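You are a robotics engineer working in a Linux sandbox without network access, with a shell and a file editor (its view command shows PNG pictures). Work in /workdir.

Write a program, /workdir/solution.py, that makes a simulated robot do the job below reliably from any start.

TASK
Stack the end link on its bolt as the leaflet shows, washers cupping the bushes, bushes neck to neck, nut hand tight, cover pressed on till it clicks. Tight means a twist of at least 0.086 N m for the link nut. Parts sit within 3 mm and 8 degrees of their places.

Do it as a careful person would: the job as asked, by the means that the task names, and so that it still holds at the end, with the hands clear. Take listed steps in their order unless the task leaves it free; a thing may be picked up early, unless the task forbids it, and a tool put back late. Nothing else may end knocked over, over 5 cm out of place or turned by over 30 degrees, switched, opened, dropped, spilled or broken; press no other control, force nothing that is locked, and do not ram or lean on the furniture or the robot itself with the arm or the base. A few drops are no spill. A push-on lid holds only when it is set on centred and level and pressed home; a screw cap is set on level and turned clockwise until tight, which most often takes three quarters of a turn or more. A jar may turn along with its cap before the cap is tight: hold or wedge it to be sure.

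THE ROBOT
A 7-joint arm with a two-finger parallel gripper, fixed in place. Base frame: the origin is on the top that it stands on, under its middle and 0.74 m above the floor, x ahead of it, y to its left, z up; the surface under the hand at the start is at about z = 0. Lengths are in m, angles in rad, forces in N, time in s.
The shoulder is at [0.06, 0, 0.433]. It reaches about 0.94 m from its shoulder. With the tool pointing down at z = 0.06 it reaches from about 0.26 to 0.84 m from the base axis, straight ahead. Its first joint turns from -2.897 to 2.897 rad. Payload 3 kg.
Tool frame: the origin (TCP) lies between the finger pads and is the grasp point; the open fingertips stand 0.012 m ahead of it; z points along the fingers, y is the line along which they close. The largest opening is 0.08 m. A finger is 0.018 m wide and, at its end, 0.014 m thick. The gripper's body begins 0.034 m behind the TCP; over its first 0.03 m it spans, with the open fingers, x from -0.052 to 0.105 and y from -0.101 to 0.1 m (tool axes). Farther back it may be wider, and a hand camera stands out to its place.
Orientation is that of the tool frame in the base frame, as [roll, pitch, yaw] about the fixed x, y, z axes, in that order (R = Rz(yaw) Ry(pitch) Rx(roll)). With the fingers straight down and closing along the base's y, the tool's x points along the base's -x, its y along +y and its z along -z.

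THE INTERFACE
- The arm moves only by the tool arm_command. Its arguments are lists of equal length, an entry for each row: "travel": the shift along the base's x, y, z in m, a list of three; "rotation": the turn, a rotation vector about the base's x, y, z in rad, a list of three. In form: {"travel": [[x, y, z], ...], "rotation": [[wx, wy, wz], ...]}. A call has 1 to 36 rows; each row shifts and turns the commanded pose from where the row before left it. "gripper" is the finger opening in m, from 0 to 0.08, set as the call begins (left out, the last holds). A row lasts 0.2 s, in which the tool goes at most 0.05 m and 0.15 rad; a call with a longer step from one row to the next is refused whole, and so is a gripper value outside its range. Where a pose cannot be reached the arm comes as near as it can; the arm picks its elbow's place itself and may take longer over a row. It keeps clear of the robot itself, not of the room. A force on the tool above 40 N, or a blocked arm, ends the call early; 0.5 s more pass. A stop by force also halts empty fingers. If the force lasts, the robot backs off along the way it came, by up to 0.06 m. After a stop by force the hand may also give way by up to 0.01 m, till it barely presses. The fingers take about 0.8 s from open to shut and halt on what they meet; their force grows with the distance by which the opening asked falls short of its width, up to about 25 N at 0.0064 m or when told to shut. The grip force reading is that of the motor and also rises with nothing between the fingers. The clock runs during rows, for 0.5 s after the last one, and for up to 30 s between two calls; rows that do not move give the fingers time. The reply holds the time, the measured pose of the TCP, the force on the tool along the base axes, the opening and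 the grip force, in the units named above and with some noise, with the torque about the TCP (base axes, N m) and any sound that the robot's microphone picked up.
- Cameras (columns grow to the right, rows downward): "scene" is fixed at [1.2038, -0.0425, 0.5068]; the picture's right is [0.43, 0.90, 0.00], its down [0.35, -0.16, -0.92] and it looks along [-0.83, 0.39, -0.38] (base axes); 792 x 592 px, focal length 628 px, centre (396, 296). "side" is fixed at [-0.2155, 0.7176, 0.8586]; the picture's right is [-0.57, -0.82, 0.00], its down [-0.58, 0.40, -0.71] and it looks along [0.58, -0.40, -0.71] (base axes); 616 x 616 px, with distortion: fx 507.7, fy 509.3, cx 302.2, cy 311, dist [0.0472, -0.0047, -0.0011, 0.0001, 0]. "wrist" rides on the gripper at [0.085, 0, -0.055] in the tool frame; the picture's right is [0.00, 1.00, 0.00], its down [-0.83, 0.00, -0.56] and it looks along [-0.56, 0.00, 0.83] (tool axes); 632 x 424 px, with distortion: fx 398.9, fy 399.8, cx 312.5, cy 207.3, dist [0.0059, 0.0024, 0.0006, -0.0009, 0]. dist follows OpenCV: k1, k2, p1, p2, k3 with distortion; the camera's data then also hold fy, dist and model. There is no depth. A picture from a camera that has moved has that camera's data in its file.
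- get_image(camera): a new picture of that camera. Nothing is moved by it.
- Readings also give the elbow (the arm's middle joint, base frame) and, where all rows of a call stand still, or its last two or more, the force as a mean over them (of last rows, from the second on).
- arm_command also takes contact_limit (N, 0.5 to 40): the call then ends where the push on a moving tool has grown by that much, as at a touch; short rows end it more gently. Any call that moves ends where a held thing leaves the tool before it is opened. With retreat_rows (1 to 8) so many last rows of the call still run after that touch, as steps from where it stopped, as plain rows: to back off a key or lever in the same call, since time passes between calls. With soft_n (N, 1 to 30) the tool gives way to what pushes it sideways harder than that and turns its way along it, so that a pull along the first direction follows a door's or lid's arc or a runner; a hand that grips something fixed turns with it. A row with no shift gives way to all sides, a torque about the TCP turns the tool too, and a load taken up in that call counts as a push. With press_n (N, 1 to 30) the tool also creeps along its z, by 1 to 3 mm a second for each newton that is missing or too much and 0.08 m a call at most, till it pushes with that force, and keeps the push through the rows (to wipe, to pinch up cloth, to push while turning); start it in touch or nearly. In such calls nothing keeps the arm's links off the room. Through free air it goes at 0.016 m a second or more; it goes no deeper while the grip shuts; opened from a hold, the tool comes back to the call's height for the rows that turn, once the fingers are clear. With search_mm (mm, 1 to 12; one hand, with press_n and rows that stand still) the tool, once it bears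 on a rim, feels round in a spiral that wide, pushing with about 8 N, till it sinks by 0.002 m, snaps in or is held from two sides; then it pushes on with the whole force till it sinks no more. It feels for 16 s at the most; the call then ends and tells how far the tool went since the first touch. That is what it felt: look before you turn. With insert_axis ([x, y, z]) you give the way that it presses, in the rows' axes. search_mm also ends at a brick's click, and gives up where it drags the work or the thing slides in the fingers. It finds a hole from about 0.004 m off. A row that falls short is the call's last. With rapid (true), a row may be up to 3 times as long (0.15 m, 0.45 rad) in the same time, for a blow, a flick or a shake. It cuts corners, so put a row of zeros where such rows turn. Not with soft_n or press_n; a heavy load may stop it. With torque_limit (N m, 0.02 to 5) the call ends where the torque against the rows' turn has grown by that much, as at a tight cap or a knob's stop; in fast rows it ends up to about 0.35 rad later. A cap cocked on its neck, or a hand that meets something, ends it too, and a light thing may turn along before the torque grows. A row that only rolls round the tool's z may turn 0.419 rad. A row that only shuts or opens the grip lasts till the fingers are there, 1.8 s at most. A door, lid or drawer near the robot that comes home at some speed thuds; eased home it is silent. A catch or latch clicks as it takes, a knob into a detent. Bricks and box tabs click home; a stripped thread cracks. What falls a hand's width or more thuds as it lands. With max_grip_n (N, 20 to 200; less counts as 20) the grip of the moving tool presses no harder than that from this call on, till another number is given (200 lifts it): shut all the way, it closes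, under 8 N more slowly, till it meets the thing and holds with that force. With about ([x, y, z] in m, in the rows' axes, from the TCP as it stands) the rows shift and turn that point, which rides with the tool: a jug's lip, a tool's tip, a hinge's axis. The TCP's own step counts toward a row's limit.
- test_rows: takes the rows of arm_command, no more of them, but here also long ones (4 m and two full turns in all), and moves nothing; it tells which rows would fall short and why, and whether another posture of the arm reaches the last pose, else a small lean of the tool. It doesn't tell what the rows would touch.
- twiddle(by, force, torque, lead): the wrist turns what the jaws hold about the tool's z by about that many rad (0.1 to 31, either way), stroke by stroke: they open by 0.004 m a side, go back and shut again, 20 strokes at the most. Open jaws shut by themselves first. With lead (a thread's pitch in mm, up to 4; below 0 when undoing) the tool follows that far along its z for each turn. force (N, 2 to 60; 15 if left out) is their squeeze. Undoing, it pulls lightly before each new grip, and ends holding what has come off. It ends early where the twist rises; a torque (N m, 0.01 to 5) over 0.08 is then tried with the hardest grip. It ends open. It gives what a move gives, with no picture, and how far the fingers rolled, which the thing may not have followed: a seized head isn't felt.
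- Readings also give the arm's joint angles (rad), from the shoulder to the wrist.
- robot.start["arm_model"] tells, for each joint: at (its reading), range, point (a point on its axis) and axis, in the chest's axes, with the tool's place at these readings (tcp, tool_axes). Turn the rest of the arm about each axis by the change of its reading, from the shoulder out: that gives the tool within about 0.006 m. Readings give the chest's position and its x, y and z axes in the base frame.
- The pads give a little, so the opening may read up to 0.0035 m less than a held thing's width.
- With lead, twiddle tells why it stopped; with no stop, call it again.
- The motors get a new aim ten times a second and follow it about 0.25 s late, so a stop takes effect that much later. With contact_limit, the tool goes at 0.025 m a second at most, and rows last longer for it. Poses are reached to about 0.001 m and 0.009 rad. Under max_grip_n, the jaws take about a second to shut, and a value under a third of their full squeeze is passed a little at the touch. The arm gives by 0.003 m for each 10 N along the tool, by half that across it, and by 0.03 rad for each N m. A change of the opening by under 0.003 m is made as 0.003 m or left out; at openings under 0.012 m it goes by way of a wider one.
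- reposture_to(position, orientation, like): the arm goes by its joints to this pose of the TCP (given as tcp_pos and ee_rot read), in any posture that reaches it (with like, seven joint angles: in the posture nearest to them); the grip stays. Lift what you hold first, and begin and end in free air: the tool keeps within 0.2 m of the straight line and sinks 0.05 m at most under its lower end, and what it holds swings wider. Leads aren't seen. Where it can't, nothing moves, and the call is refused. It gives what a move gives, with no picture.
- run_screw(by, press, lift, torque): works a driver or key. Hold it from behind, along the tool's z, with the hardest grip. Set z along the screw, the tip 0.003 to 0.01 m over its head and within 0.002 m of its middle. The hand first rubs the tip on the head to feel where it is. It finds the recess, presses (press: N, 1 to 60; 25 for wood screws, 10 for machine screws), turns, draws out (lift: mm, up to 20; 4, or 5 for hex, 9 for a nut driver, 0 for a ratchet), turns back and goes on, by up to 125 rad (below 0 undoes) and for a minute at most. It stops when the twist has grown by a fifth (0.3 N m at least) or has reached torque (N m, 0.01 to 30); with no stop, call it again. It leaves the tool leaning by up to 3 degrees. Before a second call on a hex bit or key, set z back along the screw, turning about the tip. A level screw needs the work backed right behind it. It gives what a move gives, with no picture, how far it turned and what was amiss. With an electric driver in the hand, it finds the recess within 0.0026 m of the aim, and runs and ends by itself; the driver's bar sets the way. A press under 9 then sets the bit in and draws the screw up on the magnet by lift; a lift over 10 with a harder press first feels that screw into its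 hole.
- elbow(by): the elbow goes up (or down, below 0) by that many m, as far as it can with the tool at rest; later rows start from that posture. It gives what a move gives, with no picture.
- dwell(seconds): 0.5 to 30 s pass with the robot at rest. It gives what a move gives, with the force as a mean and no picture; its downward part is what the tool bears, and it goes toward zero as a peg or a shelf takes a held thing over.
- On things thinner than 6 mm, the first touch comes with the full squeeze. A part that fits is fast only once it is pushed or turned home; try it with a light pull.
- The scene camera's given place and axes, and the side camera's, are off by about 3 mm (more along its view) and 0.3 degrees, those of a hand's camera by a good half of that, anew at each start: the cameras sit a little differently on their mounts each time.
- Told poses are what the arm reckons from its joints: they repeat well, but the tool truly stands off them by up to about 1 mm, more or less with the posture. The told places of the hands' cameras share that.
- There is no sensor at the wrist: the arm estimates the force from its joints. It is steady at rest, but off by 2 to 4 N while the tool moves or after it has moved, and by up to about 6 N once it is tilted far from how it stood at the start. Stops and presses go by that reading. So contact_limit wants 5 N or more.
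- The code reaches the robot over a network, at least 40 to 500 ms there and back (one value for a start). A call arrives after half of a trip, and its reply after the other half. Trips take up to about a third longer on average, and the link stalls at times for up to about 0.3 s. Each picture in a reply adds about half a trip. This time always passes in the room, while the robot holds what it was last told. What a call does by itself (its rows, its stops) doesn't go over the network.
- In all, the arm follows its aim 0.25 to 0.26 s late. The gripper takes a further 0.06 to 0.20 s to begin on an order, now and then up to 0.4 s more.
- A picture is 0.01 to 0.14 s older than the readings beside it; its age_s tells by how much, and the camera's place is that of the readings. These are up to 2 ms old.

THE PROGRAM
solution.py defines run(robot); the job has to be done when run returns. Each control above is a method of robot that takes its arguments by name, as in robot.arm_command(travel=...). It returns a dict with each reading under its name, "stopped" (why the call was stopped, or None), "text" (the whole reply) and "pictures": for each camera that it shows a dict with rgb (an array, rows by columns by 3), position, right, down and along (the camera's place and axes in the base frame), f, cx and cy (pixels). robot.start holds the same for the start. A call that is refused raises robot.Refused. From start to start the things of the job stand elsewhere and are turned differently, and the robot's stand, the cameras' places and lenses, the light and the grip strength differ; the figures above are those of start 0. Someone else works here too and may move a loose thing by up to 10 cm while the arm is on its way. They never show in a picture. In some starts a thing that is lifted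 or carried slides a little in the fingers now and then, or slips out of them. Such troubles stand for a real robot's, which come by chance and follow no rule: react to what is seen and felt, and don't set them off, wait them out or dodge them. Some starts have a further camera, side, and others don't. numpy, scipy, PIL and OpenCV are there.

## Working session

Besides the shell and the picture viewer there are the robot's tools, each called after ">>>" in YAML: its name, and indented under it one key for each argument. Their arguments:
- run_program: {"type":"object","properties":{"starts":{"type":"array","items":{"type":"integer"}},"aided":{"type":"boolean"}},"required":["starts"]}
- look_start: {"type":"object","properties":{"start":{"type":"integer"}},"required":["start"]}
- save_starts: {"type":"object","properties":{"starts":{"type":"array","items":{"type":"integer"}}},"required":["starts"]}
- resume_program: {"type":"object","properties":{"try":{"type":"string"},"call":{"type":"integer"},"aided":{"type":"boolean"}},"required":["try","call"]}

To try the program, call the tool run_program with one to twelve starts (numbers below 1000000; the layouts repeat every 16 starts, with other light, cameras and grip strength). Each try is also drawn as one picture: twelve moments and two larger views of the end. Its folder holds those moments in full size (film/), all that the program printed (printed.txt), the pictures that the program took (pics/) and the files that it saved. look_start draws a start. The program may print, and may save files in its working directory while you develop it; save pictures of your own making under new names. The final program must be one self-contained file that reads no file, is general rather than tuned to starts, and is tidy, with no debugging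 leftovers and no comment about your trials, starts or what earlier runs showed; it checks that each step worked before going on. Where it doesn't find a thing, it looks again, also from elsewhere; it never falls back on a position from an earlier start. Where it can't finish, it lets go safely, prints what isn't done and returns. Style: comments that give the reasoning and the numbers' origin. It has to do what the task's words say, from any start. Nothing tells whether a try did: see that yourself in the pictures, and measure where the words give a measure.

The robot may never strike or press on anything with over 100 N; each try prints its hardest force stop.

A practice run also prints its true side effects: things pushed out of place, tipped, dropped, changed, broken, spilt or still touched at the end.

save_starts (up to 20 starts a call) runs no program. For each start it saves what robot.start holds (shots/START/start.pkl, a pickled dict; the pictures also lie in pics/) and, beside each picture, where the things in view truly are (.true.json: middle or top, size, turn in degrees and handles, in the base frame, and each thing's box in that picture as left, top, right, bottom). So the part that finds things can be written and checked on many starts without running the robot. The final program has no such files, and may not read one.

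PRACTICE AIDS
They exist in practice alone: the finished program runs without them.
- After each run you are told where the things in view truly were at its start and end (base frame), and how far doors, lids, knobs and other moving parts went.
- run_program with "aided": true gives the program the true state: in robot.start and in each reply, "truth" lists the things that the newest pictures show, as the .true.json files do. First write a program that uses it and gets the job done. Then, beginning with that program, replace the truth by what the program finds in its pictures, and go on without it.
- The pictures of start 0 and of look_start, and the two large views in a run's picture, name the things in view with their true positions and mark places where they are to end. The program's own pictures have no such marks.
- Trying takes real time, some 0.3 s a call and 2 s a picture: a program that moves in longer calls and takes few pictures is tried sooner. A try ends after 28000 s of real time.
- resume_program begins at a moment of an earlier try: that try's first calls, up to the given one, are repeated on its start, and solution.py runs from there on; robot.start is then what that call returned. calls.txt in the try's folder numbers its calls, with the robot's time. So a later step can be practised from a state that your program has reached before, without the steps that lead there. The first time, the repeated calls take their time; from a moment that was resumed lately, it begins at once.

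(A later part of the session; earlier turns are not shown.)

```bash
cd /workdir; cat dev/src/40_arm.py dev/src/50_plan.py
```

```text
# ---------------------------------------------------------------- the arm

def tool_axes(yaw, lean=0.0):
    """Fingers down, the camera looking toward yaw; a lean below 0 swings the camera's side up."""
    return turn(np.multiply.outer(yaw, UP)) @ turn(np.multiply.outer(lean, [0, -1.0, 0])) @ np.diag([-1.0, 1, -1])


def bearing(place):
    """The direction of a place from the arm's first joint."""
    return np.arctan2(place[1] - SHOULDER[1], place[0] - SHOULDER[0])


def spin_between(first, second):
    return Rotation.from_matrix(second @ np.swapaxes(first, -1, -2)).as_rotvec()


def finger_corners(opening):
    """The corners of the two fingers in the tool frame, with room for the camera mount's error."""
    return [grid([-0.012, 0.013], side * (opening / 2 + np.array([-0.002, 0.03])), [-0.03, 0.014]) for side in (-1, 1)]


class Chain:
    """The arm's joints, to tell which poses it reaches with the elbow straight up."""

    def __init__(self, start):
        model = start["arm_model"]
        self.at, self.limits = np.array(model["at"]), np.array(model["range"])
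        self.points = np.r_[model["point"], [model["tcp"]]] + start["chest position"]
        self.axes = unit(np.array(model["axis"]))
        self.tool = Rotation.from_euler("xyz", start["ee_rot"]).as_matrix()

    def forward(self, angles):
        """For rows of joint angles: points on the joints (then the TCP), their axes and the tool's axes."""
        rotation, points, axes = np.tile(np.eye(3), (len(angles), 1, 1)), [np.tile(self.points[0], (len(angles), 1))], []
        for j in range(7):
            axes.append(rotation @ self.axes[j])
            rotation = rotation @ turn(np.outer(angles[:, j] - self.at[j], self.axes[j]))
            points.append(points[-1] + rotation @ (self.points[j + 1] - self.points[j]))
        return np.stack(points, 1), np.stack(axes, 1), rotation @ self.tool

    def solve(self, positions, twists, leans):
        """Joint angles for poses whose yaw is twist from the bearing, and their room to the limits."""
        bearings = bearing(positions.T)
        goal_axes = tool_axes(bearings + twists, leans)
        angles = np.tile([0, 0.4, 0, 1.9, 0, 0.85, 0], (len(positions), 1))
        angles[:, 0], angles[:, 6] = bearings, -twists
        for _ in range(25):
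            points, axes, tool = self.forward(angles)
            error = np.c_[positions - points[:, 7], 0.3 * spin_between(tool, goal_axes)]
            effect = np.concatenate([np.cross(axes, points[:, 7:] - points[:, :7]), 0.3 * axes], 2)
            effect[:, 2] = 0   # the third joint stays at 0, which keeps the elbow up
            step = np.linalg.solve(effect @ effect.swapaxes(1, 2) + 1e-4 * np.eye(7), effect @ error[..., None])[..., 0]
            angles += step * np.minimum(1, 0.35 / (np.abs(step).max(1, keepdims=True) + 1e-9))
        room = np.minimum(angles - self.limits[:, 0], self.limits[:, 1] - angles).min(1)
        room = np.minimum(room, angles[:, 3] - 0.6)   # the elbow is straight at about 0.47
        return angles, np.where(np.linalg.norm(error, axis=1) < MM, room, -1)


class Arm:
    """The robot's controls, with the commanded pose (aim) kept beside the measured one."""

    def __init__(self, robot):
        self.robot, self.chain = robot, Chain(robot.start)
        self.mount, self.camera_shift, self.wood, self.heard = np.zeros(6), np.zeros(3), None, ""
        self.note(robot.start)

    def note(self, reply):
        self.reply, self.opening = reply, reply["opening"]
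        self.position = np.array(reply["tcp_pos"])
        self.axes = Rotation.from_euler("xyz", reply["ee_rot"]).as_matrix()
        self.aim = self.position, self.axes
        self.heard += str(reply.get("heard") or "")
        if reply.get("heard") or reply.get("stopped"): log("reply", reply["time"], self.position * 1000, reply.get("heard"), str(reply.get("stopped"))[:110], reply["ft_force"], self.opening)  #D
        return reply

    @property
    def twist(self):
        """The hand's yaw from its bearing, as the last joint has it."""
        yaw = np.arctan2(-self.axes[0, 1], self.axes[1, 1])
        return (yaw - bearing(self.position) + 2.3) % (2 * np.pi) - 2.3

    def rows(self, poses, step):
        travel, rotation = [], []
        for (start, start_axes), (end, end_axes) in zip([self.aim] + poses, poses):
            shift, spin = end - start, spin_between(start_axes, end_axes)
            count = int(max(np.linalg.norm(shift) / step, np.linalg.norm(spin) / 0.14)) + 1
            travel += [(shift / count).tolist()] * count
            rotation += [(spin / count).tolist()] * count
        return travel, rotation

    def follow(self, poses, step=0.04, **options):
        """Go through the poses in straight lines; False if a call was stopped."""
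        travel, rotation = self.rows(poses, step)
        for first in range(0, len(travel), 36):
            rows = slice(first, first + 36)
            if self.note(self.robot.arm_command(travel=travel[rows], rotation=rotation[rows], **options))["stopped"]:
                return False
        self.aim = poses[-1]
        return True

    def go(self, position, axes=None, step=0.04, **options):
        return self.follow([(np.array(position), self.aim[1] if axes is None else axes)], step, **options)

    def reaches(self, poses):
        shifts = [(end - start).tolist() for (start, _), (end, _) in zip([self.aim] + poses, poses)]
        spins = [spin_between(start, end).tolist() for (_, start), (_, end) in zip([self.aim] + poses, poses)]
        text = self.robot.test_rows(travel=shifts, rotation=spins)["text"]
        if "fall short: row" in text: log("test", text[:300])  #D
        return "fall short: row" not in text

    def settle(self, position, axes=None):
        """Go to a pose near by, and trim away the millimetre that the joints' friction may leave."""
        axes = self.aim[1] if axes is None else axes
        self.go(position, axes, step=0.015)
        for _ in range(3):
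            shift, spin = position - self.position, spin_between(self.axes, axes)
            if np.linalg.norm(shift * [1, 1, 0.5]) < 0.4 * MM and np.linalg.norm(spin) < 0.012:
                break
            self.go(self.aim[0] + shift, turn(spin) @ self.aim[1], step=0.015)
        self.aim = position, axes

    def stand(self, rows, **options):
        aim = self.aim
        self.note(self.robot.arm_command(travel=[[0, 0, 0]] * rows, rotation=[[0, 0, 0]] * rows, **options))
        self.aim = aim

    def reposture(self, position, twist, lean=0.0):
        """Go by the joints, which also undoes the elbow's drift from earlier turns of the hand."""
        angles, _ = self.chain.solve(np.array([position]), np.array([twist]), np.array([lean]))
        axes = tool_axes(bearing(position) + twist, lean)
        self.note(self.robot.reposture_to(position=list(map(float, position)), like=angles[0].tolist(),
                                          orientation=Rotation.from_matrix(axes).as_euler("xyz").tolist()))
        self.aim = np.array(position), axes

    def look(self, covers=None):
        """A wrist picture; covers are points in the tool frame whose hulls hide the scene."""
        covers = finger_corners(self.opening) if covers is None else covers
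        view = View(self.robot.get_image(camera="wrist")["pictures"]["wrist"],
                    [self.position + points @ self.axes.T for points in covers])
        view.hand = self.position, self.axes
        view.told_eye -= self.camera_shift
        view.correct(self.mount)
        if self.wood is not None:
            view.classify(self.wood)
        return view


# ---------------------------------------------------------------- the table and the hand's way over it

CAMERA = np.array([0.085, 0, -0.055])
HUB = 0.36       # the hand turns at this height over the bolt; even 0.05 m lower it clears the leaflets
TRANSIT = 0.25   # the spacer, which hangs lowest, passes 0.03 m over the bolt
HOVER = 0.10     # the last stretch of a route comes straight down from this far over its goal
PLAY = 0.011     # the fingers come down this much wider than the part
TWISTS = np.arange(-1.8, 3.46, 0.1)   # the hand's yaw from its bearing, within the last joint's range


def hand_boxes(opening):
    """The hand as boxes: origin and axes in the tool frame, and two corners. y stands for both sides."""
    straight, camera = (np.zeros(3), np.eye(3)), (CAMERA, turn([0, -0.593, 0]))
    return [(*straight, [-0.024, 0, -0.06], [0.024, 0.102, -0.034]),                          # body
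            (*straight, [-0.032, 0, -0.155], [0.032, 0.102, -0.055]),
            (*straight, [-0.052, 0, -0.085], [-0.03, 0.018, -0.044]),                         # box opposite the camera
            (*camera, [-0.015, 0, -0.015], [0.015, 0.015, 0.015]),                            # camera
            (*camera, [-0.065, 0, -0.012], [0, 0.009, 0.012]),                                # its strut
            (*straight, [-0.0105, opening / 2, -0.034], [0.0105, opening / 2 + 0.026, -0.008]),   # finger's root
            (*straight, [-0.009, opening / 2, -0.008], [0.009, opening / 2 + 0.014, 0.012])]      # finger's tip


def hang(leans, boxes):
    """How far these of the hand's boxes reach below the TCP."""
    corners = np.concatenate([origin + grid(*zip(low, high)) @ frame.T for origin, frame, low, high in hand_boxes(0)[boxes]])
    return -(tool_axes(0.0, leans)[..., 2, :] @ corners.T).min(-1)


BODY, FINGERTIP = slice(0, 5), slice(6, 7)


class Bench:
    """What stands on the table, as it was last seen."""

    def __init__(self, views, bolt):
        self.bolt, self.stack_top = bolt, BOLT_HEAD
        self.vice_axes = turn(vice_angle(views, bolt) * UP)
        self.wanted = [shape for shape, _, _ in STACK]
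        self.parts, self.ghosts, self.sheets = [], [], []
        self.survey(views)

    def survey(self, views, fallen=None):
        self.board = find_board(views, self.bolt)
        self.table = overhead(views, self.bolt, 0.0, "wood")
        for start, end, back in find_sheets(views, self.bolt):
            # The first survey has the most views, so a leaflet that still stands in its plane keeps its ends.
            if all(np.abs((np.array([start, end]) - old) @ old_back).max() > 0.012 for old, _, old_back in self.sheets):
                self.sheets.append((start, end, back))
        self.update(views, fallen)
        log("survey", self.board[0], [np.round(s[:2], 3)[:, :2].tolist() for s in self.sheets])  #D
        for p in self.parts: log("   ", p.shape.name, p.position, p.axes[:, 2], "%.2f %.2f" % (p.score, p.merit))  #D

    def update(self, views, fallen=None):
        """Forget the parts whose places show bare, and take in those that the views show anew."""
        for p in self.parts: any(map(p.is_gone, views)) and log("gone", p.shape.name, p.position, "%.2f" % p.trust)  #D
        parts = [part for part in self.parts if not any(map(part.is_gone, views))]
        for new in find_parts(views, self.bolt, self.board, fallen):
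            twins = [part for part in parts if np.linalg.norm(part.position - new.position) < 0.015]
            if len(views) == 1 and (np.linalg.norm(new.position - views[0].eye) > 0.25
                                    or any(part.trusted and part.hides(new, views[0]) for part in parts)):
                continue   # one picture can't place it
            doubtful = len(views) == 1 or any(np.linalg.norm(new.position - ghost) < 0.015 for ghost in self.ghosts)
            if (new.trusted or not doubtful) and not any(twin.trusted or twin.trust > new.trust for twin in twins):
                parts = [part for part in parts if part not in twins] + [new]
                if len(views) == 1: log("new", new.shape.name, new.position, "%.2f %.2f" % (new.score, new.merit))  #D
        self.parts = []
        for part in sorted(parts, key=lambda part: -part.trust):
            if part.trusted or sum(other.shape is part.shape for other in self.parts) < self.wanted.count(part.shape):
                self.parts.append(part)

    def forget(self, part):
        """A close look showed nothing there."""
        self.parts = [other for other in self.parts if other is not part]
        self.ghosts.append(part.position)

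    def missing(self, shape):
        return max(self.wanted.count(shape) - sum(part.shape is shape and part.trusted for part in self.parts), 0)

    def choose(self, shape, way):
        """The part to try next: a sure one, as near the right way up as may be, and near the bolt."""
        def rank(part):
            # A part that seemed upside down from afar is looked at closely before another is turned over.
            tilt = round(1 - part.top(way)[2])
            return not part.trusted, len(part.bad_routes) > 1, tilt, tilt * part.inspected, np.linalg.norm(part.position - self.bolt)

        return min((part for part in self.parts if part.shape is shape), key=rank, default=None)

    def free_places(self):
        """The dozen widest patches of bare table at an easy distance from the arm."""
        points, wood = self.table
        bare = (wood > 0.7) & np.any(np.abs((points - self.board[0]) @ self.board[1])[..., :2] > BOARD_HALF, 2)
        width = CELL * cv2.distanceTransform(np.uint8(cv2.medianBlur(np.uint8(bare), 3)), cv2.DIST_L2, 3)
        for part in self.parts:
            width = np.minimum(width, np.linalg.norm(points - part.position, axis=2) - part.shape.radius)
        width[np.abs(np.linalg.norm(points[..., :2] - SHOULDER[:2], axis=2) - 0.55) > 0.17] = 0
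        places, widths = [], []
        while len(places) < 12 and width.max() > 0.03:
            places.append(points.reshape(-1, 3)[np.argmax(width)])
            widths.append(width.max())
            width[np.linalg.norm(points - places[-1], axis=2) < 0.06] = 0
        return np.reshape(places, (-1, 3)), np.array(widths)

    def balls(self, target=None):
        """All but the target part and what it lies on, as balls: rows of x, y, z and radius."""
        def span(half, step):
            return np.linspace(-half, half, int(2 * half / step) + 2)

        middle, axes = self.board
        groups = [(self.bolt + grid([0], [0], np.arange(0.04, BOLT_TOP, 0.004)), 0.005),
                  (self.bolt + grid([0], [0], np.arange(0.03, self.stack_top - 0.004, 0.008)), 0.016),
                  (self.bolt + grid(span(0.056, 0.006), span(0.028, 0.006), [0.006]) @ self.vice_axes.T, 0.005),
                  (self.bolt + grid(span(0.029, 0.007), span(0.02, 0.007), [0.018, 0.028]) @ self.vice_axes.T, 0.005),
                  (middle + grid(span(0.082, 0.01), span(0.057, 0.01), [-0.007]) @ axes.T, 0.008),
                  # The robot's own plate and base.
                  (grid(np.arange(-0.1, 0.135, 0.015), np.arange(-0.123, 0.21, 0.015), [0.087]), 0.014),
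                  (grid([0.045], [0], np.arange(0.18, 0.44, 0.04)), 0.085)]
        pegs = middle + grid([-0.045, 0.045], [-0.032, 0.032], [0.012]) @ axes.T
        groups.append((pegs if target is None else pegs[np.linalg.norm(pegs - target.position, axis=1) > 0.02], 0.007))
        for start, end, back in self.sheets:
            # The face leans back; under its two edges the stand reaches 0.19 m behind the foot line.
            heights = np.linspace(0, SHEET_HEIGHT, 21)
            face = np.outer(heights, UP + back * np.tan(SHEET_LEAN))
            side = [z * UP + depth * back for z in heights for depth in np.arange(z * np.tan(SHEET_LEAN), 0.19 - 0.2 * z, 0.015)]
            feet = np.linspace(start, end, int(np.linalg.norm(end - start) / 0.015) + 2)
            groups += [((feet[:, None] + face).reshape(-1, 3), 0.005), (start + side, 0.005), (end + side, 0.005)]
        groups += [(part.position + part.shape.corners[::6] @ part.axes.T, 0.002) for part in self.parts if part is not target]
        balls = np.concatenate([np.c_[points, np.full(len(points), radius)] for points, radius in groups])
        if target is None:
            return balls
        return balls[(balls[:, 2] + balls[:, 3] > target.floor + 0.002) | (np.linalg.norm(balls[:, :3] - target.position, axis=1) > 0.06)]


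def arc(start, end, count):
    """Points from start to end, evenly spaced in bearing, distance from the first joint and height."""
    ends = np.array([(bearing(p), np.linalg.norm(p[:2] - SHOULDER[:2]), p[2]) for p in (start, end)])
    steps = np.linspace(*ends, count)
    return SHOULDER * [1, 1, 0] + steps[:, 1:2] * heading(steps[:, 0]) + steps[:, 2:] * UP


class Route:
    """The hand's poses from over the bolt to over a goal, with the clearance at each."""

    def __init__(self, goal, twist, leans, points, gaps, opening):
        self.goal, self.twist, self.gaps, self.opening = goal, twist, gaps, opening
        self.first_lean, self.lean = leans[0], leans[-1]
        self.poses = list(zip(points, tool_axes(bearing(points.T) + twist, leans)))
        self.axes = self.poses[-1][1]


class Planner:
    """Routes among these balls, for a hand that is open for a thing of this width."""

    def __init__(self, chain, bolt, balls, width):
        self.chain, self.bolt, self.balls, self.opening = chain, bolt, balls, width + PLAY

    def clearance(self, angles, positions, axes):
        """For each pose, the least gap between the hand, wrist or forearm and the balls."""
        joints, joint_axes, _ = self.chain.forward(angles)
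        flange, neck = positions - 0.115 * axes[..., 2], positions - 0.215 * axes[..., 2]
        # The forearm meets the wrist from one side, 0.08 m along the sixth joint's axis.
        elbow, wrist, forearm = joints[:, 3], joints[:, 5], joints[:, 5] + 0.08 * joint_axes[:, 5]
        middles = np.unique(np.round(np.r_[positions, neck, forearm][:, :2] / 0.03), axis=0) * 0.03   # the hand spans 0.11 m
        balls = self.balls[np.linalg.norm(self.balls[:, :2] - middles[:, None], axis=2).min(0) < 0.16 + self.balls[:, 3]]
        local = (balls[:, :3] - positions[:, None]) @ axes
        local[..., 1] = np.abs(local[..., 1])
        gaps = np.inf
        for origin, frame, low, high in hand_boxes(self.opening):
            inside = (local - origin) @ frame
            gaps = np.minimum(gaps, np.linalg.norm(inside - np.clip(inside, low, high), axis=2))
        sight = (positions, positions + axes @ CAMERA, 0.0)   # the camera has to see the grasp
        for start, end, radius in ((flange, neck, 0.047), (neck, wrist, 0.06), (wrist, forearm, 0.06),
                                   (wrist, elbow, 0.06), (forearm, elbow, 0.055), sight):
            reach, length = balls[:, :3] - start[:, None], (end - start)[:, None]
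            share = np.clip(np.sum(reach * length, 2) / np.sum(length ** 2, 2), 0, 1)
            gaps = np.minimum(gaps, np.linalg.norm(reach - share[..., None] * length, axis=2) - radius)
        return (gaps - balls[:, 3]).min(1, initial=1.0)

    def check(self, points, twists, leans):
        """The joints' room and the clearance at each of these poses."""
        twists, leans = np.broadcast_to(twists, len(points)), np.broadcast_to(leans, len(points))
        angles, room = self.chain.solve(points, twists, leans)
        room[points[:, 2] < hang(leans, BODY) + 0.003] = -1   # the table
        axes, gap, reached = tool_axes(bearing(points.T) + twists, leans), np.full(len(points), -1.0), np.nonzero(room > 0)[0]
        for first in range(0, len(reached), 60):   # in batches, to spare memory
            some = reached[first:first + 60]
            gap[some] = self.clearance(angles[some], points[some], axes[some])
        return room, gap

    def best(self, goals, twists, leans, cost):
        """The route to the one of these poses that weighs cost, clearance and the joints' room best, or None."""
        goals, twists, leans, cost = (np.broadcast_to(values, (len(cost),) + shape)[np.isfinite(cost)]
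                                      for values, shape in ((goals, (3,)), (twists, ()), (leans, ()), (cost, ())))
        if not len(cost):
            return None
        room, gap = self.check(goals, twists, leans)
        # 0.02 m of clearance is plenty, and so is 0.2 rad to a joint's limit; under 4 mm the hand may brush.
        cost = cost + 3 * (1 - ramp(gap, 0, 0.02)) ** 2 - ramp(gap, -0.002, 0.004) - 0.8 * ramp(room, 0, 0.2)
        cost[(room < 0.04) | (gap < -0.002)] = np.inf
        for k in np.argsort(cost)[:min(np.isfinite(cost).sum(), 60)]:
            hover = goals[k] + HOVER * UP
            # Very near and very far places can't be reached at transit height, so the hand comes down to them
            # aslant. A steep lean can't be held all the way, and is taken up on that last stretch.
            first_lean = np.clip(leans[k], -0.8, 0.5)
            path_leans = np.r_[[first_lean] * 7, np.linspace(first_lean, leans[k], 7), [leans[k]] * 2]
            for limits in ((0, 1), (0.32, 0.76), (0.40, 0.70)):
                gate = at_height(SHOULDER, TRANSIT) + np.clip(np.linalg.norm(hover[:2] - SHOULDER[:2]), *limits) * heading(bearing(hover))
                path = np.r_[arc(at_height(self.bolt, TRANSIT), gate, 8), np.linspace(gate, hover, 7)[1:],
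                             np.linspace(hover, goals[k], 4)[1:3]]
                path_room, path_gap = self.check(path, twists[k], path_leans)
                if path_room.min() > 0.03 and path_gap.min() > min(gap[k], 0.01) - 0.002:
                    route = Route(goals[k], twists[k], path_leans[:-2], path[:-2], path_gap[:-2], self.opening)
                    route.gap = gap[k]  #D
                    return route
        return None


def level_lean(top, way):
    """The hand's lean that stands a held part upright; top is its upper end's direction in the tool frame.

    Of the leans that do it, this is the one nearest to -0.3, the middle of those that the hand can take.
    """
    period = 2 * np.pi if way else np.pi
    return (np.arctan2(-top[..., 0], -top[..., 2]) + 0.3 + period / 2) % period - period / 2 - 0.3


def fits_bolt(shape, lean):
    """Whether the part can go on the bolt with the hand at this lean. The nut has to be turned there too."""
    return np.abs(lean) < 0.55 if shape is NUT else np.abs(lean + 0.2) < 1.15


def put_down_lean(shape, level):
    """As near the level lean as the hand can go within 0.015 m of setting the part on the table.

    A washer won't stay on its edge, so it is let go from higher up to get it past that.
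    """
    return np.clip(level, -1.5 if shape is WASHER else -1.1, 0.5)


def grasp_point(part, leans):
    """Where the TCP takes the part. The fingertips stay 3.3 mm over its floor, which clears the nut's flange."""
    lowest = part.floor + 3.3 * MM + hang(leans, FINGERTIP)
    return part.grip_point + np.multiply.outer(np.maximum(lowest - part.grip_point[2], 0), UP)


def favour(part, twists, leans, current):
    """A cost that rules out the ways that failed on this part, and keeps to the current route if it can."""
    cost = np.zeros(len(twists))
    if current:
        cost -= (leans == current.lean) * (np.abs(twists - current.twist) < 0.55) * (1 - 0.5 * np.abs(twists - current.twist))
    for twist, lean in part.bad_routes:
        cost[(np.abs(twists - twist) < 0.4) & (np.abs(leans - lean) < 0.15)] = np.inf
    return cost


def plan_grasp(chain, bench, part, way, current=None):
    """The route to take a part by, with little lean and so that it can be stood upright; near the current one if any."""
    twists, leans = grid(TWISTS, np.r_[-9:7, 4.5] / 10).T
    axes = tool_axes(bearing(part.position) + twists, leans)
    # Its pose is sure only after a close look; till then it is taken to stand as it should.
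    top = (part.top(way) if part.inspected else UP) @ axes
    level, askew = level_lean(top, way), np.abs(top[:, 1])   # the pads have to lie along its axis
    if part.shape is NUT and part.upright:
        # The nut is taken across two flats, with the tool's x at a corner; the fingers turn it the last bit.
        corner = np.arctan2(part.axes[1, 0], part.axes[0, 0]) - bearing(part.position) - twists
        askew = np.abs((corner + np.pi / 6) % (np.pi / 3) - np.pi / 6)
    cost = np.abs(leans) + 0.2 * (leans != 0) + 4 * askew + 0.05 * np.abs(twists - 0.8)
    cost += np.where(fits_bolt(part.shape, level), 2 * np.maximum(np.abs(level + 0.15) - 0.65, 0),
                     3 + 6 * np.abs(level - put_down_lean(part.shape, level)))
    cost = np.where(askew > 0.25, np.inf, cost + favour(part, twists, leans, current))
    route = Planner(chain, bench.bolt, bench.balls(part), part.shape.width).best(grasp_point(part, leans), twists, leans, cost)
    return route or plan_any_grasp(chain, bench, part, current)


def plan_any_grasp(chain, bench, part, current):
    """For a part that has rolled against something: take it by its ends, off centre or with the very fingertips."""
    twists, leans, asides, lifts = grid(TWISTS[::2], np.r_[-9, -7, -5, -3, 0, 3, 4.5, 6] / 10, [-1, 0, 1], [0, 0.5, 1]).T
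    axes, goals = tool_axes(bearing(part.position) + twists, leans), grasp_point(part, leans)
    askew = np.abs(axes[..., 1] @ part.axes[:, 2])
    # The fingertips have to pass its middle by 3 mm, or to cover 9 mm of its flat ends.
    highest = part.position[2] + 0.009 + (askew > 0.95) * (part.shape.radius - 0.006)
    goals += 0.006 * asides[:, None] * unit(axes[..., 0] * [1, 1, 0]) + np.outer(lifts * np.maximum(highest - goals[:, 2], 0), UP)
    cost = np.abs(leans) + 0.3 * np.abs(asides) + 0.5 * lifts + 8 * askew * np.sqrt(np.abs(1 - askew ** 2))
    planner = Planner(chain, bench.bolt, bench.balls(part), part.shape.span - 0.003)
    return planner.best(goals, twists, leans, cost + favour(part, twists, leans, current))


def plan_to_bolt(chain, bench, shape, lean, twist=0.8, sweep=0.0):
    """The route down onto the bolt, at this twist if it does well, with room to turn clockwise by sweep."""
    balls = bench.balls()
    planner = Planner(chain, bench.bolt, balls[np.linalg.norm(balls[:, :2] - bench.bolt[:2], axis=1) > MM], shape.width)
    goal = at_height(bench.bolt, TRANSIT - HOVER)
    room, gap = planner.check(np.tile(goal, (len(TWISTS), 1)), TWISTS, lean)
    bad = (room < 0.1) | (gap < 0.01)
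    blocked = [end - sweep < TWISTS[0] or bad[(TWISTS <= end) & (TWISTS >= end - sweep)].any() for end in TWISTS]
    return planner.best(goal, TWISTS, lean, np.where(blocked, np.inf, np.minimum(5 * np.abs(TWISTS - twist), 1) + 0.05 * np.abs(TWISTS - 0.8)))


def plan_put_down(chain, bench, width, lean, height):
    """The route to let a part go over bare table, with the TCP this high if the hand can go so low."""
    places, widths = bench.free_places()
    index, twists = grid(range(len(places)), TWISTS[::2]).T
    places, widths = places[index.astype(int)], widths[index.astype(int)]
    goals = places + max(height, hang(lean, BODY) + 0.004, hang(lean, FINGERTIP) + MM) * UP
    # 0.08 m is room enough to roll; nearer the bolt it is seen and reached better.
    cost = 30 * np.maximum(0.08 - widths, 0) + 2 * np.linalg.norm(places - bench.bolt, axis=1)
    return Planner(chain, bench.bolt, bench.balls(), width).best(goals, twists, lean, cost)
```

```bash
cd /workdir; cat dev/src/60_job.py
```

```text
# ---------------------------------------------------------------- the job

ALL_ROUND = (-1.8, -0.9, 0.0, 0.9, 1.8, 2.7, 3.5)   # twists that show everything about the hand
TOUCH = 6.0      # N; the force reading wanders by up to 4 N
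PITCH = 1.5      # mm, the bolt's thread
TORQUE = 0.15    # N m; well over the 0.086 that counts as tight, as the arm only estimates it
NUT_GRIP = 0.0153   # the TCP over the nut's foot: the fingertips, 0.012 m ahead, just clear its flange


class Setback(Exception):
    """A step went wrong; another try may mend it."""


class Hold:
    """A part in the fingers: its middle and its axes in the tool frame, and which way its axis is to point."""

    def __init__(self, part, way, arm):
        self.shape = part.shape
        self.offset, self.axes = (part.position - arm.position) @ arm.axes * [1, 0, 1], arm.axes.T @ part.axes
        self.square = abs(self.axes[1, 2]) < 0.3
        if self.square:   # the pads lay its axis along them
            self.axes = swing(self.axes[:, 2], unit(self.axes[:, 2] * [1, 0, 1])) @ self.axes
        self.way = way or np.sign(tool_axes(0.0, level_lean(self.axes[:, 2], 0))[2] @ self.axes[:, 2])

    def fills(self, opening):
        """Whether this reading suits the part. The nut reads up to 4 mm wider across its corners or its flange."""
        if self.square:
            return -3 * MM < opening - self.shape.width < 4.5 * MM
        return max(min(self.shape.height, self.shape.width) - 4 * MM, MM) < opening < self.shape.span + MM

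    @property
    def top(self):
        return self.way * self.axes[:, 2]

    @property
    def level(self):
        return level_lean(self.top, 1)

    @property
    def foot(self):
        return self.offset - self.top * self.shape.height / 2

    def measure(self, view):
        """Find it in this picture, as it may have slid along the pads or turned between them."""
        tcp, tool = view.hand

        def fit(position, axes, reaches):
            return Fit([view], self.shape, position, [1.5 * MM, 0.4 * MM, 1.5 * MM, 0, 0.05, 0.1 * (self.shape is NUT)],
                       axes, frame=tool, pivot=tcp, reaches=reaches)

        stayed = [fit(tcp + tool @ self.offset, tool @ self.axes @ spin, (3, 3, 2, 2)) for spin in self.shape.spins]
        slid = [fit(tcp + tool @ (turn([0, angle, 0]) @ self.offset + [x, 0, z]), tool @ turn([0, angle, 0]) @ self.axes, (8, 5, 3))
                for x, z, angle in grid(MM * np.array([-4, 0, 4]), MM * np.array([-6, -2, 2, 6, 10]), [-0.3, -0.15, 0, 0.15, 0.3])]
        slid = [fit(rough.position, rough.axes, (3, 3, 2, 2)) for rough in sorted(slid, key=lambda rough: -rough.merit)[:3]]
        best = max(stayed + slid, key=lambda found: found.merit + 0.1 * (found in stayed))
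        log("hold", self.offset * 1000, "change", ((best.position - tcp) @ tool - self.offset) * 1000, spin_between(self.axes, tool.T @ best.axes), "%.2f %.2f stayed %.2f" % (best.score, best.merit, stayed[0].merit))  #D
        self.offset, self.axes = (best.position - tcp) @ tool, tool.T @ best.axes


class Job:
    def __init__(self, robot):
        self.arm, self.bench = Arm(robot), None
        self.route, self.hold = None, None   # the route that the hand is out on, and what it holds
        self.last_seen = None                # where the part in work was before it went missing
        self.at_bolt = False                 # whether that part has been over the bolt
        self.tip = None                      # the bolt's tip, as it was last seen beside a held part
        self.reason = "it took too many tries"

    # ---- looking round

    def sweep(self, position):
        views = []
        for twist in ALL_ROUND[::1 if self.arm.reply["joint angles"][6] > -0.8 else -1]:
            try:
                self.arm.reposture(position, twist)
            except self.arm.robot.Refused:
                continue
            views.append(self.arm.look())
        return views

    def find_bolt(self):
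        arm, views = self.arm, []
        for place in [arm.position] + [at_height(SHOULDER, 0.42) + 0.45 * heading(angle) for angle in (0.0, 1.0, -1.0)]:
            views = views[-7:] + self.sweep(place)
            arm.wood = wood_colour(views)
            for view in views:
                view.classify(arm.wood)
            bolt = find_bolt(views)
            if bolt is not None:
                return bolt, views
        raise Setback("the bolt was not found")

    def set_up(self):
        """Find the bolt, calibrate the wrist camera on it and survey the table."""
        arm = self.arm
        bolt, far = self.find_bolt()
        near = []
        # The mount's error turns with the hand and the bolt doesn't, so views from all round tell them
        # apart. Views from beside the bolt fix the camera's distance, and leaning ones its height.
        for k, twist in enumerate(ALL_ROUND[::-1]):
            arm.reposture(at_height(bolt, HUB), twist)
            near.append(arm.look())
            axes = tool_axes(bearing(bolt) + twist, -0.5 * (k % 2))
            arm.go(at_height(bolt, 0.23) + (0.04 if k % 4 < 2 else -0.04) * axes[:, 1], axes)
            near.append(arm.look())
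            arm.go(at_height(bolt, HUB))
        views = far[-7:] + near
        # The camera's told place also stands off the TCP's by a millimetre or so along the base's axes.
        arm.camera_shift = np.linalg.lstsq(np.concatenate([np.c_[np.eye(3), view.hand[1]] for view in near]),
                                           np.concatenate([view.told_eye - view.hand[0] for view in near]), rcond=None)[0][:3]
        for view in views:
            view.told_eye -= arm.camera_shift
        bolt = find_bolt(near)
        if bolt is None:
            raise Setback("the bolt was lost from view")
        fit = Fit(near, BOLT, at_height(bolt, BOLT_TOP / 2), [5 * MM, 5 * MM, MM, 0, 0, 0],
                  reaches=(14, 8, 5, 3, 2), mount_spread=[2 * MM] * 3 + [0.0035] * 3)
        log("calibration", fit.position * 1000, fit.mount * 1000, fit.score, arm.camera_shift * 1000)  #D
        if fit.score < 0.35:
            raise Setback("the camera could not be calibrated on the bolt")
        arm.mount = fit.mount
        for view in views:
            view.correct(arm.mount)
        self.bench, self.tip = Bench(views, at_height(fit.position, 0)), at_height(fit.position, BOLT_TOP)

    def look_for(self, shape):
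        """Survey again from over the bolt, then from round about, till no part of this shape is missing."""
        bench = self.bench
        self.rise()
        middle = self.sweep(at_height(bench.bolt, HUB))
        bench.survey(middle, shape)
        around = [bench.bolt + 0.17 * heading(bearing(bench.bolt) + angle) for angle in (0.0, np.pi / 2, -np.pi / 2, np.pi)]
        for place in around if self.last_seen is None else [self.last_seen] + around:
            if not bench.missing(shape):
                break
            reach = np.clip(np.linalg.norm(place[:2] - SHOULDER[:2]), 0.33, 0.66)   # what the arm has at this height
            bench.survey(middle + self.sweep(at_height(SHOULDER, HUB) + reach * heading(bearing(place))), shape)

    # ---- moving

    def check(self, moved, what):
        """Raise if the part that should be held is gone, or if a move was stopped."""
        arm, hold = self.arm, self.hold
        if hold and not hold.fills(arm.opening):
            self.hold, self.last_seen = None, arm.position
            self.at_bolt |= np.linalg.norm((arm.position - self.bench.bolt)[:2]) < 0.02
            arm.stand(2, gripper=hold.shape.width + PLAY)
            raise Setback(f"the {hold.shape.name} slipped out {what}")
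        if not moved:
            raise Setback(f"the arm was stopped {what}")

    def move(self, poses, what, **options):
        """Follow the poses. The force reading may end a call for nothing, so a first stop isn't final."""
        arm = self.arm
        if not arm.follow(poses, **options):
            self.check("blocked" not in arm.reply["stopped"], what)
            nearest = np.argmin([np.linalg.norm(point - arm.position) for point, _ in poses])
            self.check(arm.follow(poses[nearest:], step=0.004, contact_limit=8), what)
        self.check(True, what)

    def travel(self, poses, gaps, what):
        """Briskly where the way is clear by 0.015 m, else slowly and stopping at a touch."""
        tight = np.minimum(gaps, np.r_[gaps[0], gaps[:-1]]) < 0.015
        for stretch in np.split(np.arange(len(poses)), np.nonzero(np.diff(tight))[0] + 1):
            self.move([poses[k] for k in stretch], what, **(dict(step=0.005, contact_limit=8) if tight[stretch[0]] else {}))

    def set_out(self, route, what, **options):
        """Go along a route to over its goal."""
        arm = self.arm
        self.withdraw()
        if np.linalg.norm(spin_between(arm.aim[1], route.poses[0][1])) > 0.1:
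            self.rise()
            hub = at_height(self.bench.bolt, HUB + 0.05 * abs(route.first_lean))
            try:
                arm.reposture(hub, route.twist, route.first_lean)
            except arm.robot.Refused:
                # Too much in one go: turn the hand upright, and let the next rows bring the lean.
                for twist in np.linspace(arm.twist, route.twist, 3):
                    arm.reposture(hub, twist)
            self.check(True, what)
        if not arm.reaches(route.poses + [(route.goal, route.axes)]):
            raise Setback(f"the arm would fall short {what}")
        self.move(route.poses[:1], what, **options)
        self.route = route
        self.travel(route.poses[1:], route.gaps[1:], what)

    def withdraw(self):
        """Straight up, and back along the route to over the bolt."""
        arm, route = self.arm, self.route
        if route:
            hover = route.poses[-1][0]
            if arm.position[2] < hover[2] - 0.005:
                self.move([(at_height(arm.aim[0], hover[2]), arm.aim[1])], "going up", step=0.005, contact_limit=15)
            last = np.argmin([np.linalg.norm(point - arm.position) for point, _ in route.poses])
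            self.travel(route.poses[last::-1], route.gaps[last::-1], "on the way to the bolt")
            self.route = None

    def rise(self):
        self.withdraw()
        self.move([(at_height(self.arm.aim[0], HUB), self.arm.aim[1])], "over the bolt")

    def let_go(self):
        self.check(True, "before it was let go")
        self.arm.stand(2, gripper=self.arm.opening + PLAY)
        self.hold = None

    # ---- taking a part

    def inspect(self, part, views):
        """Measure the part with one more picture."""
        bench = self.bench
        views.append(self.arm.look())
        if len(views) == 1:
            bench.update(views)   # someone may have moved this part, or put another one next to it
        before = part.position  #D
        if len(views) < 3:
            part.measure(views, 3 * MM, (16, 8, 4, 3, 2), any_way=part.merit < 1.3 or not part.upright)
        else:
            part.measure(views, 2 * MM, (4, 3, 2))
        part.rate(views[:2])   # in the last picture the fingers hide the wood round it
        log("look", len(views), part.shape.name, part.position * 1000, (part.position - before) * 1000, part.axes[:, 2], "%.2f %.2f" % (part.score, part.merit))  #D
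        if part not in bench.parts or part.trust < 0.9 or part.is_gone(views[-1]):
            bench.forget(part)
            raise Setback(f"no {part.shape.name} is where one was seen")

    def take(self, part, way):
        """Come down round the part, measuring it on the way, and grip it."""
        arm, bench, name, views = self.arm, self.bench, part.shape.name, []
        self.last_seen, route = part.position, plan_grasp(arm.chain, bench, part, way)
        if route is None:
            bench.forget(part)
            raise Setback(f"the {name} can't be reached")
        log("plan", name, way, part.position, "twist %.1f lean %.2f gap %.0f" % (route.twist, route.lean, route.gap * 1000), (route.gaps * 1000).round()[-7:], arm.reply["time"])  #D
        part.bad_routes.append((route.twist, route.lean))   # till it has proved good
        aside = route.goal - grasp_point(part, route.lean)
        self.set_out(route, f"on the way to the {name}", gripper=route.opening)
        self.inspect(part, views)
        self.move([(grasp_point(part, route.lean) + aside + 0.05 * UP, route.axes)], f"over the {name}", step=0.005, contact_limit=8)
        self.inspect(part, views)
        part.inspected = True
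        part.bad_routes.pop()

        # Now its pose is sure, and the plan is made again.
        if part.top(way)[2] < -0.5 and bench.choose(part.shape, way) is not part:
            raise Setback(f"this {name} lies upside down")
        route = plan_grasp(arm.chain, bench, part, way, current=route)
        if route: log("replan twist %.1f lean %.2f gap %.0f" % (route.twist, route.lean, route.gap * 1000))  #D
        if route is None or route.lean != self.route.lean or abs(route.twist - self.route.twist) > 0.55:
            raise Setback(f"the {name} has to be taken another way")
        self.route, aside = route, route.goal - grasp_point(part, route.lean)
        part.bad_routes.append((route.twist, route.lean))
        self.move([(route.goal + height * UP, route.axes) for height in (0.05, 0)], f"going down to the {name}",
                  step=0.005, contact_limit=TOUCH, gripper=route.opening)
        self.inspect(part, views)
        arm.settle(grasp_point(part, route.lean) + aside)
        if part.grip_point[2] < part.floor + 0.0055:
            # A washer that lies flat is lower than the fingertips, so they feel for its floor.
            arm.go(arm.aim[0] - 0.006 * UP, step=0.0005, contact_limit=5)
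        self.hold = Hold(part, way, arm)
        arm.stand(2, gripper=0.0)
        log("gripped", arm.opening, arm.reply["grip_force"], self.hold.offset * 1000, "level %.2f" % self.hold.level, arm.reply["ft_force"])  #D
        arm.look(covers=[])  #D
        bench.parts.remove(part)
        self.check(True, "of the closing fingers")
        self.withdraw()

    def put_down(self):
        """Set the held part on bare table, turned toward the right way up as far as the hand can."""
        arm, hold = self.arm, self.hold
        for lean in put_down_lean(hold.shape, hold.level) * np.array([1, 0.9, 0.7, 0]) if hold.square else [0.0]:
            under = -np.min((hold.offset + hold.shape.corners @ hold.axes.T) @ tool_axes(0.0, lean)[2])
            route = plan_put_down(arm.chain, self.bench, arm.opening, lean, under)
            if route:
                log("put down", route.goal, "twist %.1f lean %.2f level %.2f gap %.0f" % (route.twist, lean, hold.level, route.gap * 1000))  #D
                self.set_out(route, "on the way to put it down")
                arm.go(route.goal, step=0.005, contact_limit=TOUCH)
                self.let_go()
                arm.look()  #D
                self.last_seen = route.goal
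                return
        raise Setback(f"there is no room to put the {hold.shape.name} down")

    # ---- putting it on the bolt

    def carry_to_bolt(self):
        """Bring the held part over the bolt, upright; False if it can't be held so."""
        arm, hold = self.arm, self.hold
        route = hold.square and fits_bolt(hold.shape, hold.level) and plan_to_bolt(
            arm.chain, self.bench, hold.shape, hold.level, arm.twist, np.pi * (hold.shape is NUT))
        if route:
            self.at_bolt = True
            self.set_out(route, "over the bolt")
        return bool(route)

    def line_up(self):
        """Measure the held part and the bolt's tip in one picture, so that the camera's errors cancel."""
        view = self.arm.look(covers=[])
        self.hold.measure(view)
        fit = Fit([view], TIP, at_height(self.bench.bolt, BOLT_TOP - TIP.height / 2), [MM, MM, 0, 0, 0, 0], reaches=(6, 3, 2, 2))
        if fit.score > 0.6 and self.hold.shape is not COVER:   # the nut hides the tip by then
            self.tip = at_height(fit.position, BOLT_TOP)
        log("line", (fit.position - self.bench.bolt)[:2] * 1000, "%.2f" % fit.score)  #D

    def set_on_tip(self, depth, enough):
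        """Lower the held part's foot by depth past the bolt's tip; it has to get at least enough past it."""
        arm, hold = self.arm, self.hold

        def pose(foot):
            axes = swing(arm.aim[1] @ hold.top, UP) @ arm.aim[1]
            return foot - axes @ hold.foot, axes

        # The bores leave 0.7 mm of play, about as much as the measures err; if it stops, aim a little aside.
        for aside in 1.2 * MM * np.r_[np.zeros((2, 3)), heading(np.arange(0, 12, 2) * np.pi / 5)[:5]]:
            self.move([pose(self.tip + 0.025 * UP)], "over the bolt", step=0.02)
            self.line_up()
            arm.settle(*pose(self.tip + aside + 0.004 * UP))
            arm.go(*pose(self.tip + aside - depth * UP), step=0.0015, contact_limit=8)
            if hold.shape is COVER and (arm.position + arm.axes @ hold.foot)[2] > BOLT_TOP - enough:
                # It has only 0.5 mm of play round the nut's corners, so the hand feels for the way.
                arm.note(arm.robot.arm_command(travel=[[0, 0, 0]] * 3, rotation=[[0, 0, 0]] * 3, press_n=8, search_mm=2, insert_axis=[0, 0, -1]))
                log("search", arm.reply["text"][:60], arm.reply["text"][-250:])  #D
            self.check(True, "at the bolt's tip")
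            foot = arm.position + arm.axes @ hold.foot
            log("tip", (foot - self.tip) * 1000, arm.reply["ft_force"])  #D
            if foot[2] < BOLT_TOP - enough:
                return foot[2]
        raise Setback(f"the {hold.shape.name} would not go on the bolt")

    def slide_on(self, seat):
        """Thread a washer, bush or spacer on the bolt, and let it slide down to its seat."""
        arm = self.arm
        self.set_on_tip(0.013, 0.0075)
        goal = at_height(self.tip, seat + MM) - arm.aim[1] @ self.hold.foot
        # The palm, 0.034 m behind the TCP, can't pass the bolt's tip; a leaning finger's root could meet the stack.
        arm.go(at_height(goal, max(goal[2], BOLT_TOP - 0.026)), step=0.004, contact_limit=TOUCH)
        self.let_go()

    def start_nut(self, seat):
        """Set the nut on the thread, and make the first half turn without letting go."""
        arm, hold = self.arm, self.hold
        # It comes to rest on the thread's start, 1.5 mm under the tip.
        height = self.set_on_tip(0.005, 0.5 * MM)
        poses = [(at_height(self.tip, height - MM - PITCH * MM * angle / (2 * np.pi)) - turn(-angle * UP) @ arm.aim[1] @ hold.foot,
                  turn(-angle * UP) @ arm.aim[1]) for angle in np.arange(0, np.pi, 0.13)]
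        arm.follow(poses)
        self.let_go()
        self.route = None
        self.move([(at_height(arm.aim[0], TRANSIT), arm.aim[1])], "over the bolt", step=0.02)

    def set_cover(self, seat):
        """Lower the cover over the nut till it rests, 1.2 mm over its seat."""
        self.set_on_tip(BOLT_TOP - seat, 0.004)
        self.let_go()

    def find_on_bolt(self, shape, way, seat):
        """From over the bolt, with the hand upright: the height of this part's foot on it, or None."""
        arm, bolt = self.arm, self.bench.bolt
        route = plan_to_bolt(arm.chain, self.bench, shape, 0.0, self.route.twist if self.route else 0.8)
        if route is None:
            raise Setback("the hand has no room at the bolt")
        self.set_out(route, "over the bolt")
        views = []
        # A view from farther back sees the stack more from its side, which tells heights better.
        for back in (0.05, 0.0):
            self.move([(at_height(bolt, TRANSIT - 0.02) + back * route.axes[:, 0], route.axes)], "over the bolt", contact_limit=8)
            views.append(arm.look())
        heights = np.arange(seat, BOLT_TOP + 0.002, 0.003) + shape.height / 2
        ways = [spin @ FLIP if way < 0 else spin for spin in shape.spins]
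        fits = [Fit(views, shape, at_height(bolt, z), [0.5 * MM, 0.5 * MM, 1.5 * MM, 0, 0, 0.2 * (shape is NUT)], axes, reaches=(5, 3, 2))
                for z in heights for axes in ways]
        fit = max(fits, key=lambda fit: fit.merit + 0.2 * (fit.position[2] < heights[0] + 0.004))
        foot = fit.position[2] - shape.height / 2
        log("on bolt", shape.name, "%.1f" % ((foot - seat) * 1000), (fit.position - bolt)[:2] * 1000, "%.2f %.2f" % (fit.score, fit.merit), "first %.2f %.2f" % (fits[0].score, fits[0].merit))  #D
        # Its merit and the share of its material come to 1.9 or more if it is there, and to 1 at most if it isn't.
        filled = min((shares(view, shape, fit.position, fit.axes) or [0])[0] for view in views)
        return foot if fit.merit + filled > 1.45 else None

    def tighten(self, seat, foot):
        """Run the nut down till the twist rises with the nut on its seat."""
        arm = self.arm
        # A call makes about three turns, and the nut needs six or seven.
        for _ in range(6):
            arm.settle(at_height(self.tip, foot + NUT_GRIP))
            reply = arm.note(arm.robot.twiddle(by=20, force=15, torque=TORQUE, lead=PITCH))
            log("twiddle", reply["text"][:130], reply["text"][-330:])  #D
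            felt = arm.position[2] - NUT_GRIP
            foot = self.find_on_bolt(NUT, 1, seat) or felt
            if "twist" in str(reply["stopped"]) and foot < seat + 2.5 * MM:
                return
        raise Setback("the nut would not get tight")

    def press_home(self, seat):
        """Press the cover with the shut fingertips, harder each time, till it clicks."""
        arm = self.arm
        touch = at_height(self.tip, seat + COVER.height + 0.012)
        arm.stand(2, gripper=0.0)
        arm.settle(touch + 0.006 * UP)
        # The arm gives 0.003 m for each 10 N, and it stops itself at 40 N.
        for force in (12, 18, 24, 30, 36, 40):
            if "snap" not in arm.heard:
                arm.go(touch - 0.0003 * force * UP, step=0.001)
                log("press", force, arm.position[2], arm.reply["ft_force"])  #D
        arm.go(touch + 0.02 * UP, step=0.01)
        if "snap" not in arm.heard:
            raise Setback("the cover would not click")

    def finish(self, shape, way, seat):
        """Bring home the part that is on the bolt; False if it isn't there."""
        foot = self.find_on_bolt(shape, way, seat)
        if foot is None:
            return False
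        if shape is NUT:
            self.tighten(seat, foot)
        elif shape is COVER:
            self.press_home(seat)
        elif foot > seat + 0.005:
            raise Setback(f"the {shape.name} is stuck on the bolt")
        self.bench.wanted.remove(shape)
        self.bench.stack_top = seat + shape.height
        return True

    def add(self, shape, way, seat):
        """Get one part onto the stack, whatever happens to it on the way."""
        bench, self.at_bolt = self.bench, False
        unfound, vain_searches = 0, 0
        for _ in range(16):
            NOTE.update(shape=shape.name, seat=seat)  #D
            try:
                if self.hold:
                    self.put_down()
                if self.at_bolt and self.finish(shape, way, seat):
                    return
                self.at_bolt = False
                if bench.missing(shape) > unfound or not bench.choose(shape, way):
                    self.look_for(shape)
                    unfound = bench.missing(shape)
                part = bench.choose(shape, way)
                if part is None:
                    self.reason, vain_searches = f"no {shape.name} was found", vain_searches + 1
                    if vain_searches == 2:
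                        break
                    continue
                self.take(part, way)
                if self.carry_to_bolt():
                    {NUT: self.start_nut, COVER: self.set_cover}.get(shape, self.slide_on)(seat)
            except (Setback, self.arm.robot.Refused) as setback:
                log("SETBACK", setback, self.arm.reply["time"])  #D
                self.reason = setback
        raise Setback(self.reason)

    def leave(self):
        """Empty the hand, and take it clear of the work."""
        for step in (self.put_down, self.lower_and_open, self.rise):
            try:
                if self.hold or step == self.rise:
                    step()
            except (Setback, self.arm.robot.Refused) as setback:
                print("While leaving:", setback)

    def lower_and_open(self):
        """The last resort: down until the held part or the hand touches something, and let go there."""
        self.arm.go(at_height(self.arm.aim[0], 0.015), step=0.005, contact_limit=TOUCH)
        self.let_go()


def run(robot):
    job, done = Job(robot), 0
    try:
        job.set_up()
        for step in STACK:
            job.add(*step)
            done += 1
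        print("Done: the link is stacked, the nut is tight and the cover has clicked.")
    except (Setback, robot.Refused) as setback:
        print(f"Not done, because {setback}. Still to go on the bolt:", ", ".join(shape.name for shape, _, _ in STACK[done:]))
    finally:
        job.leave()
        job.arm.look()  #D
```

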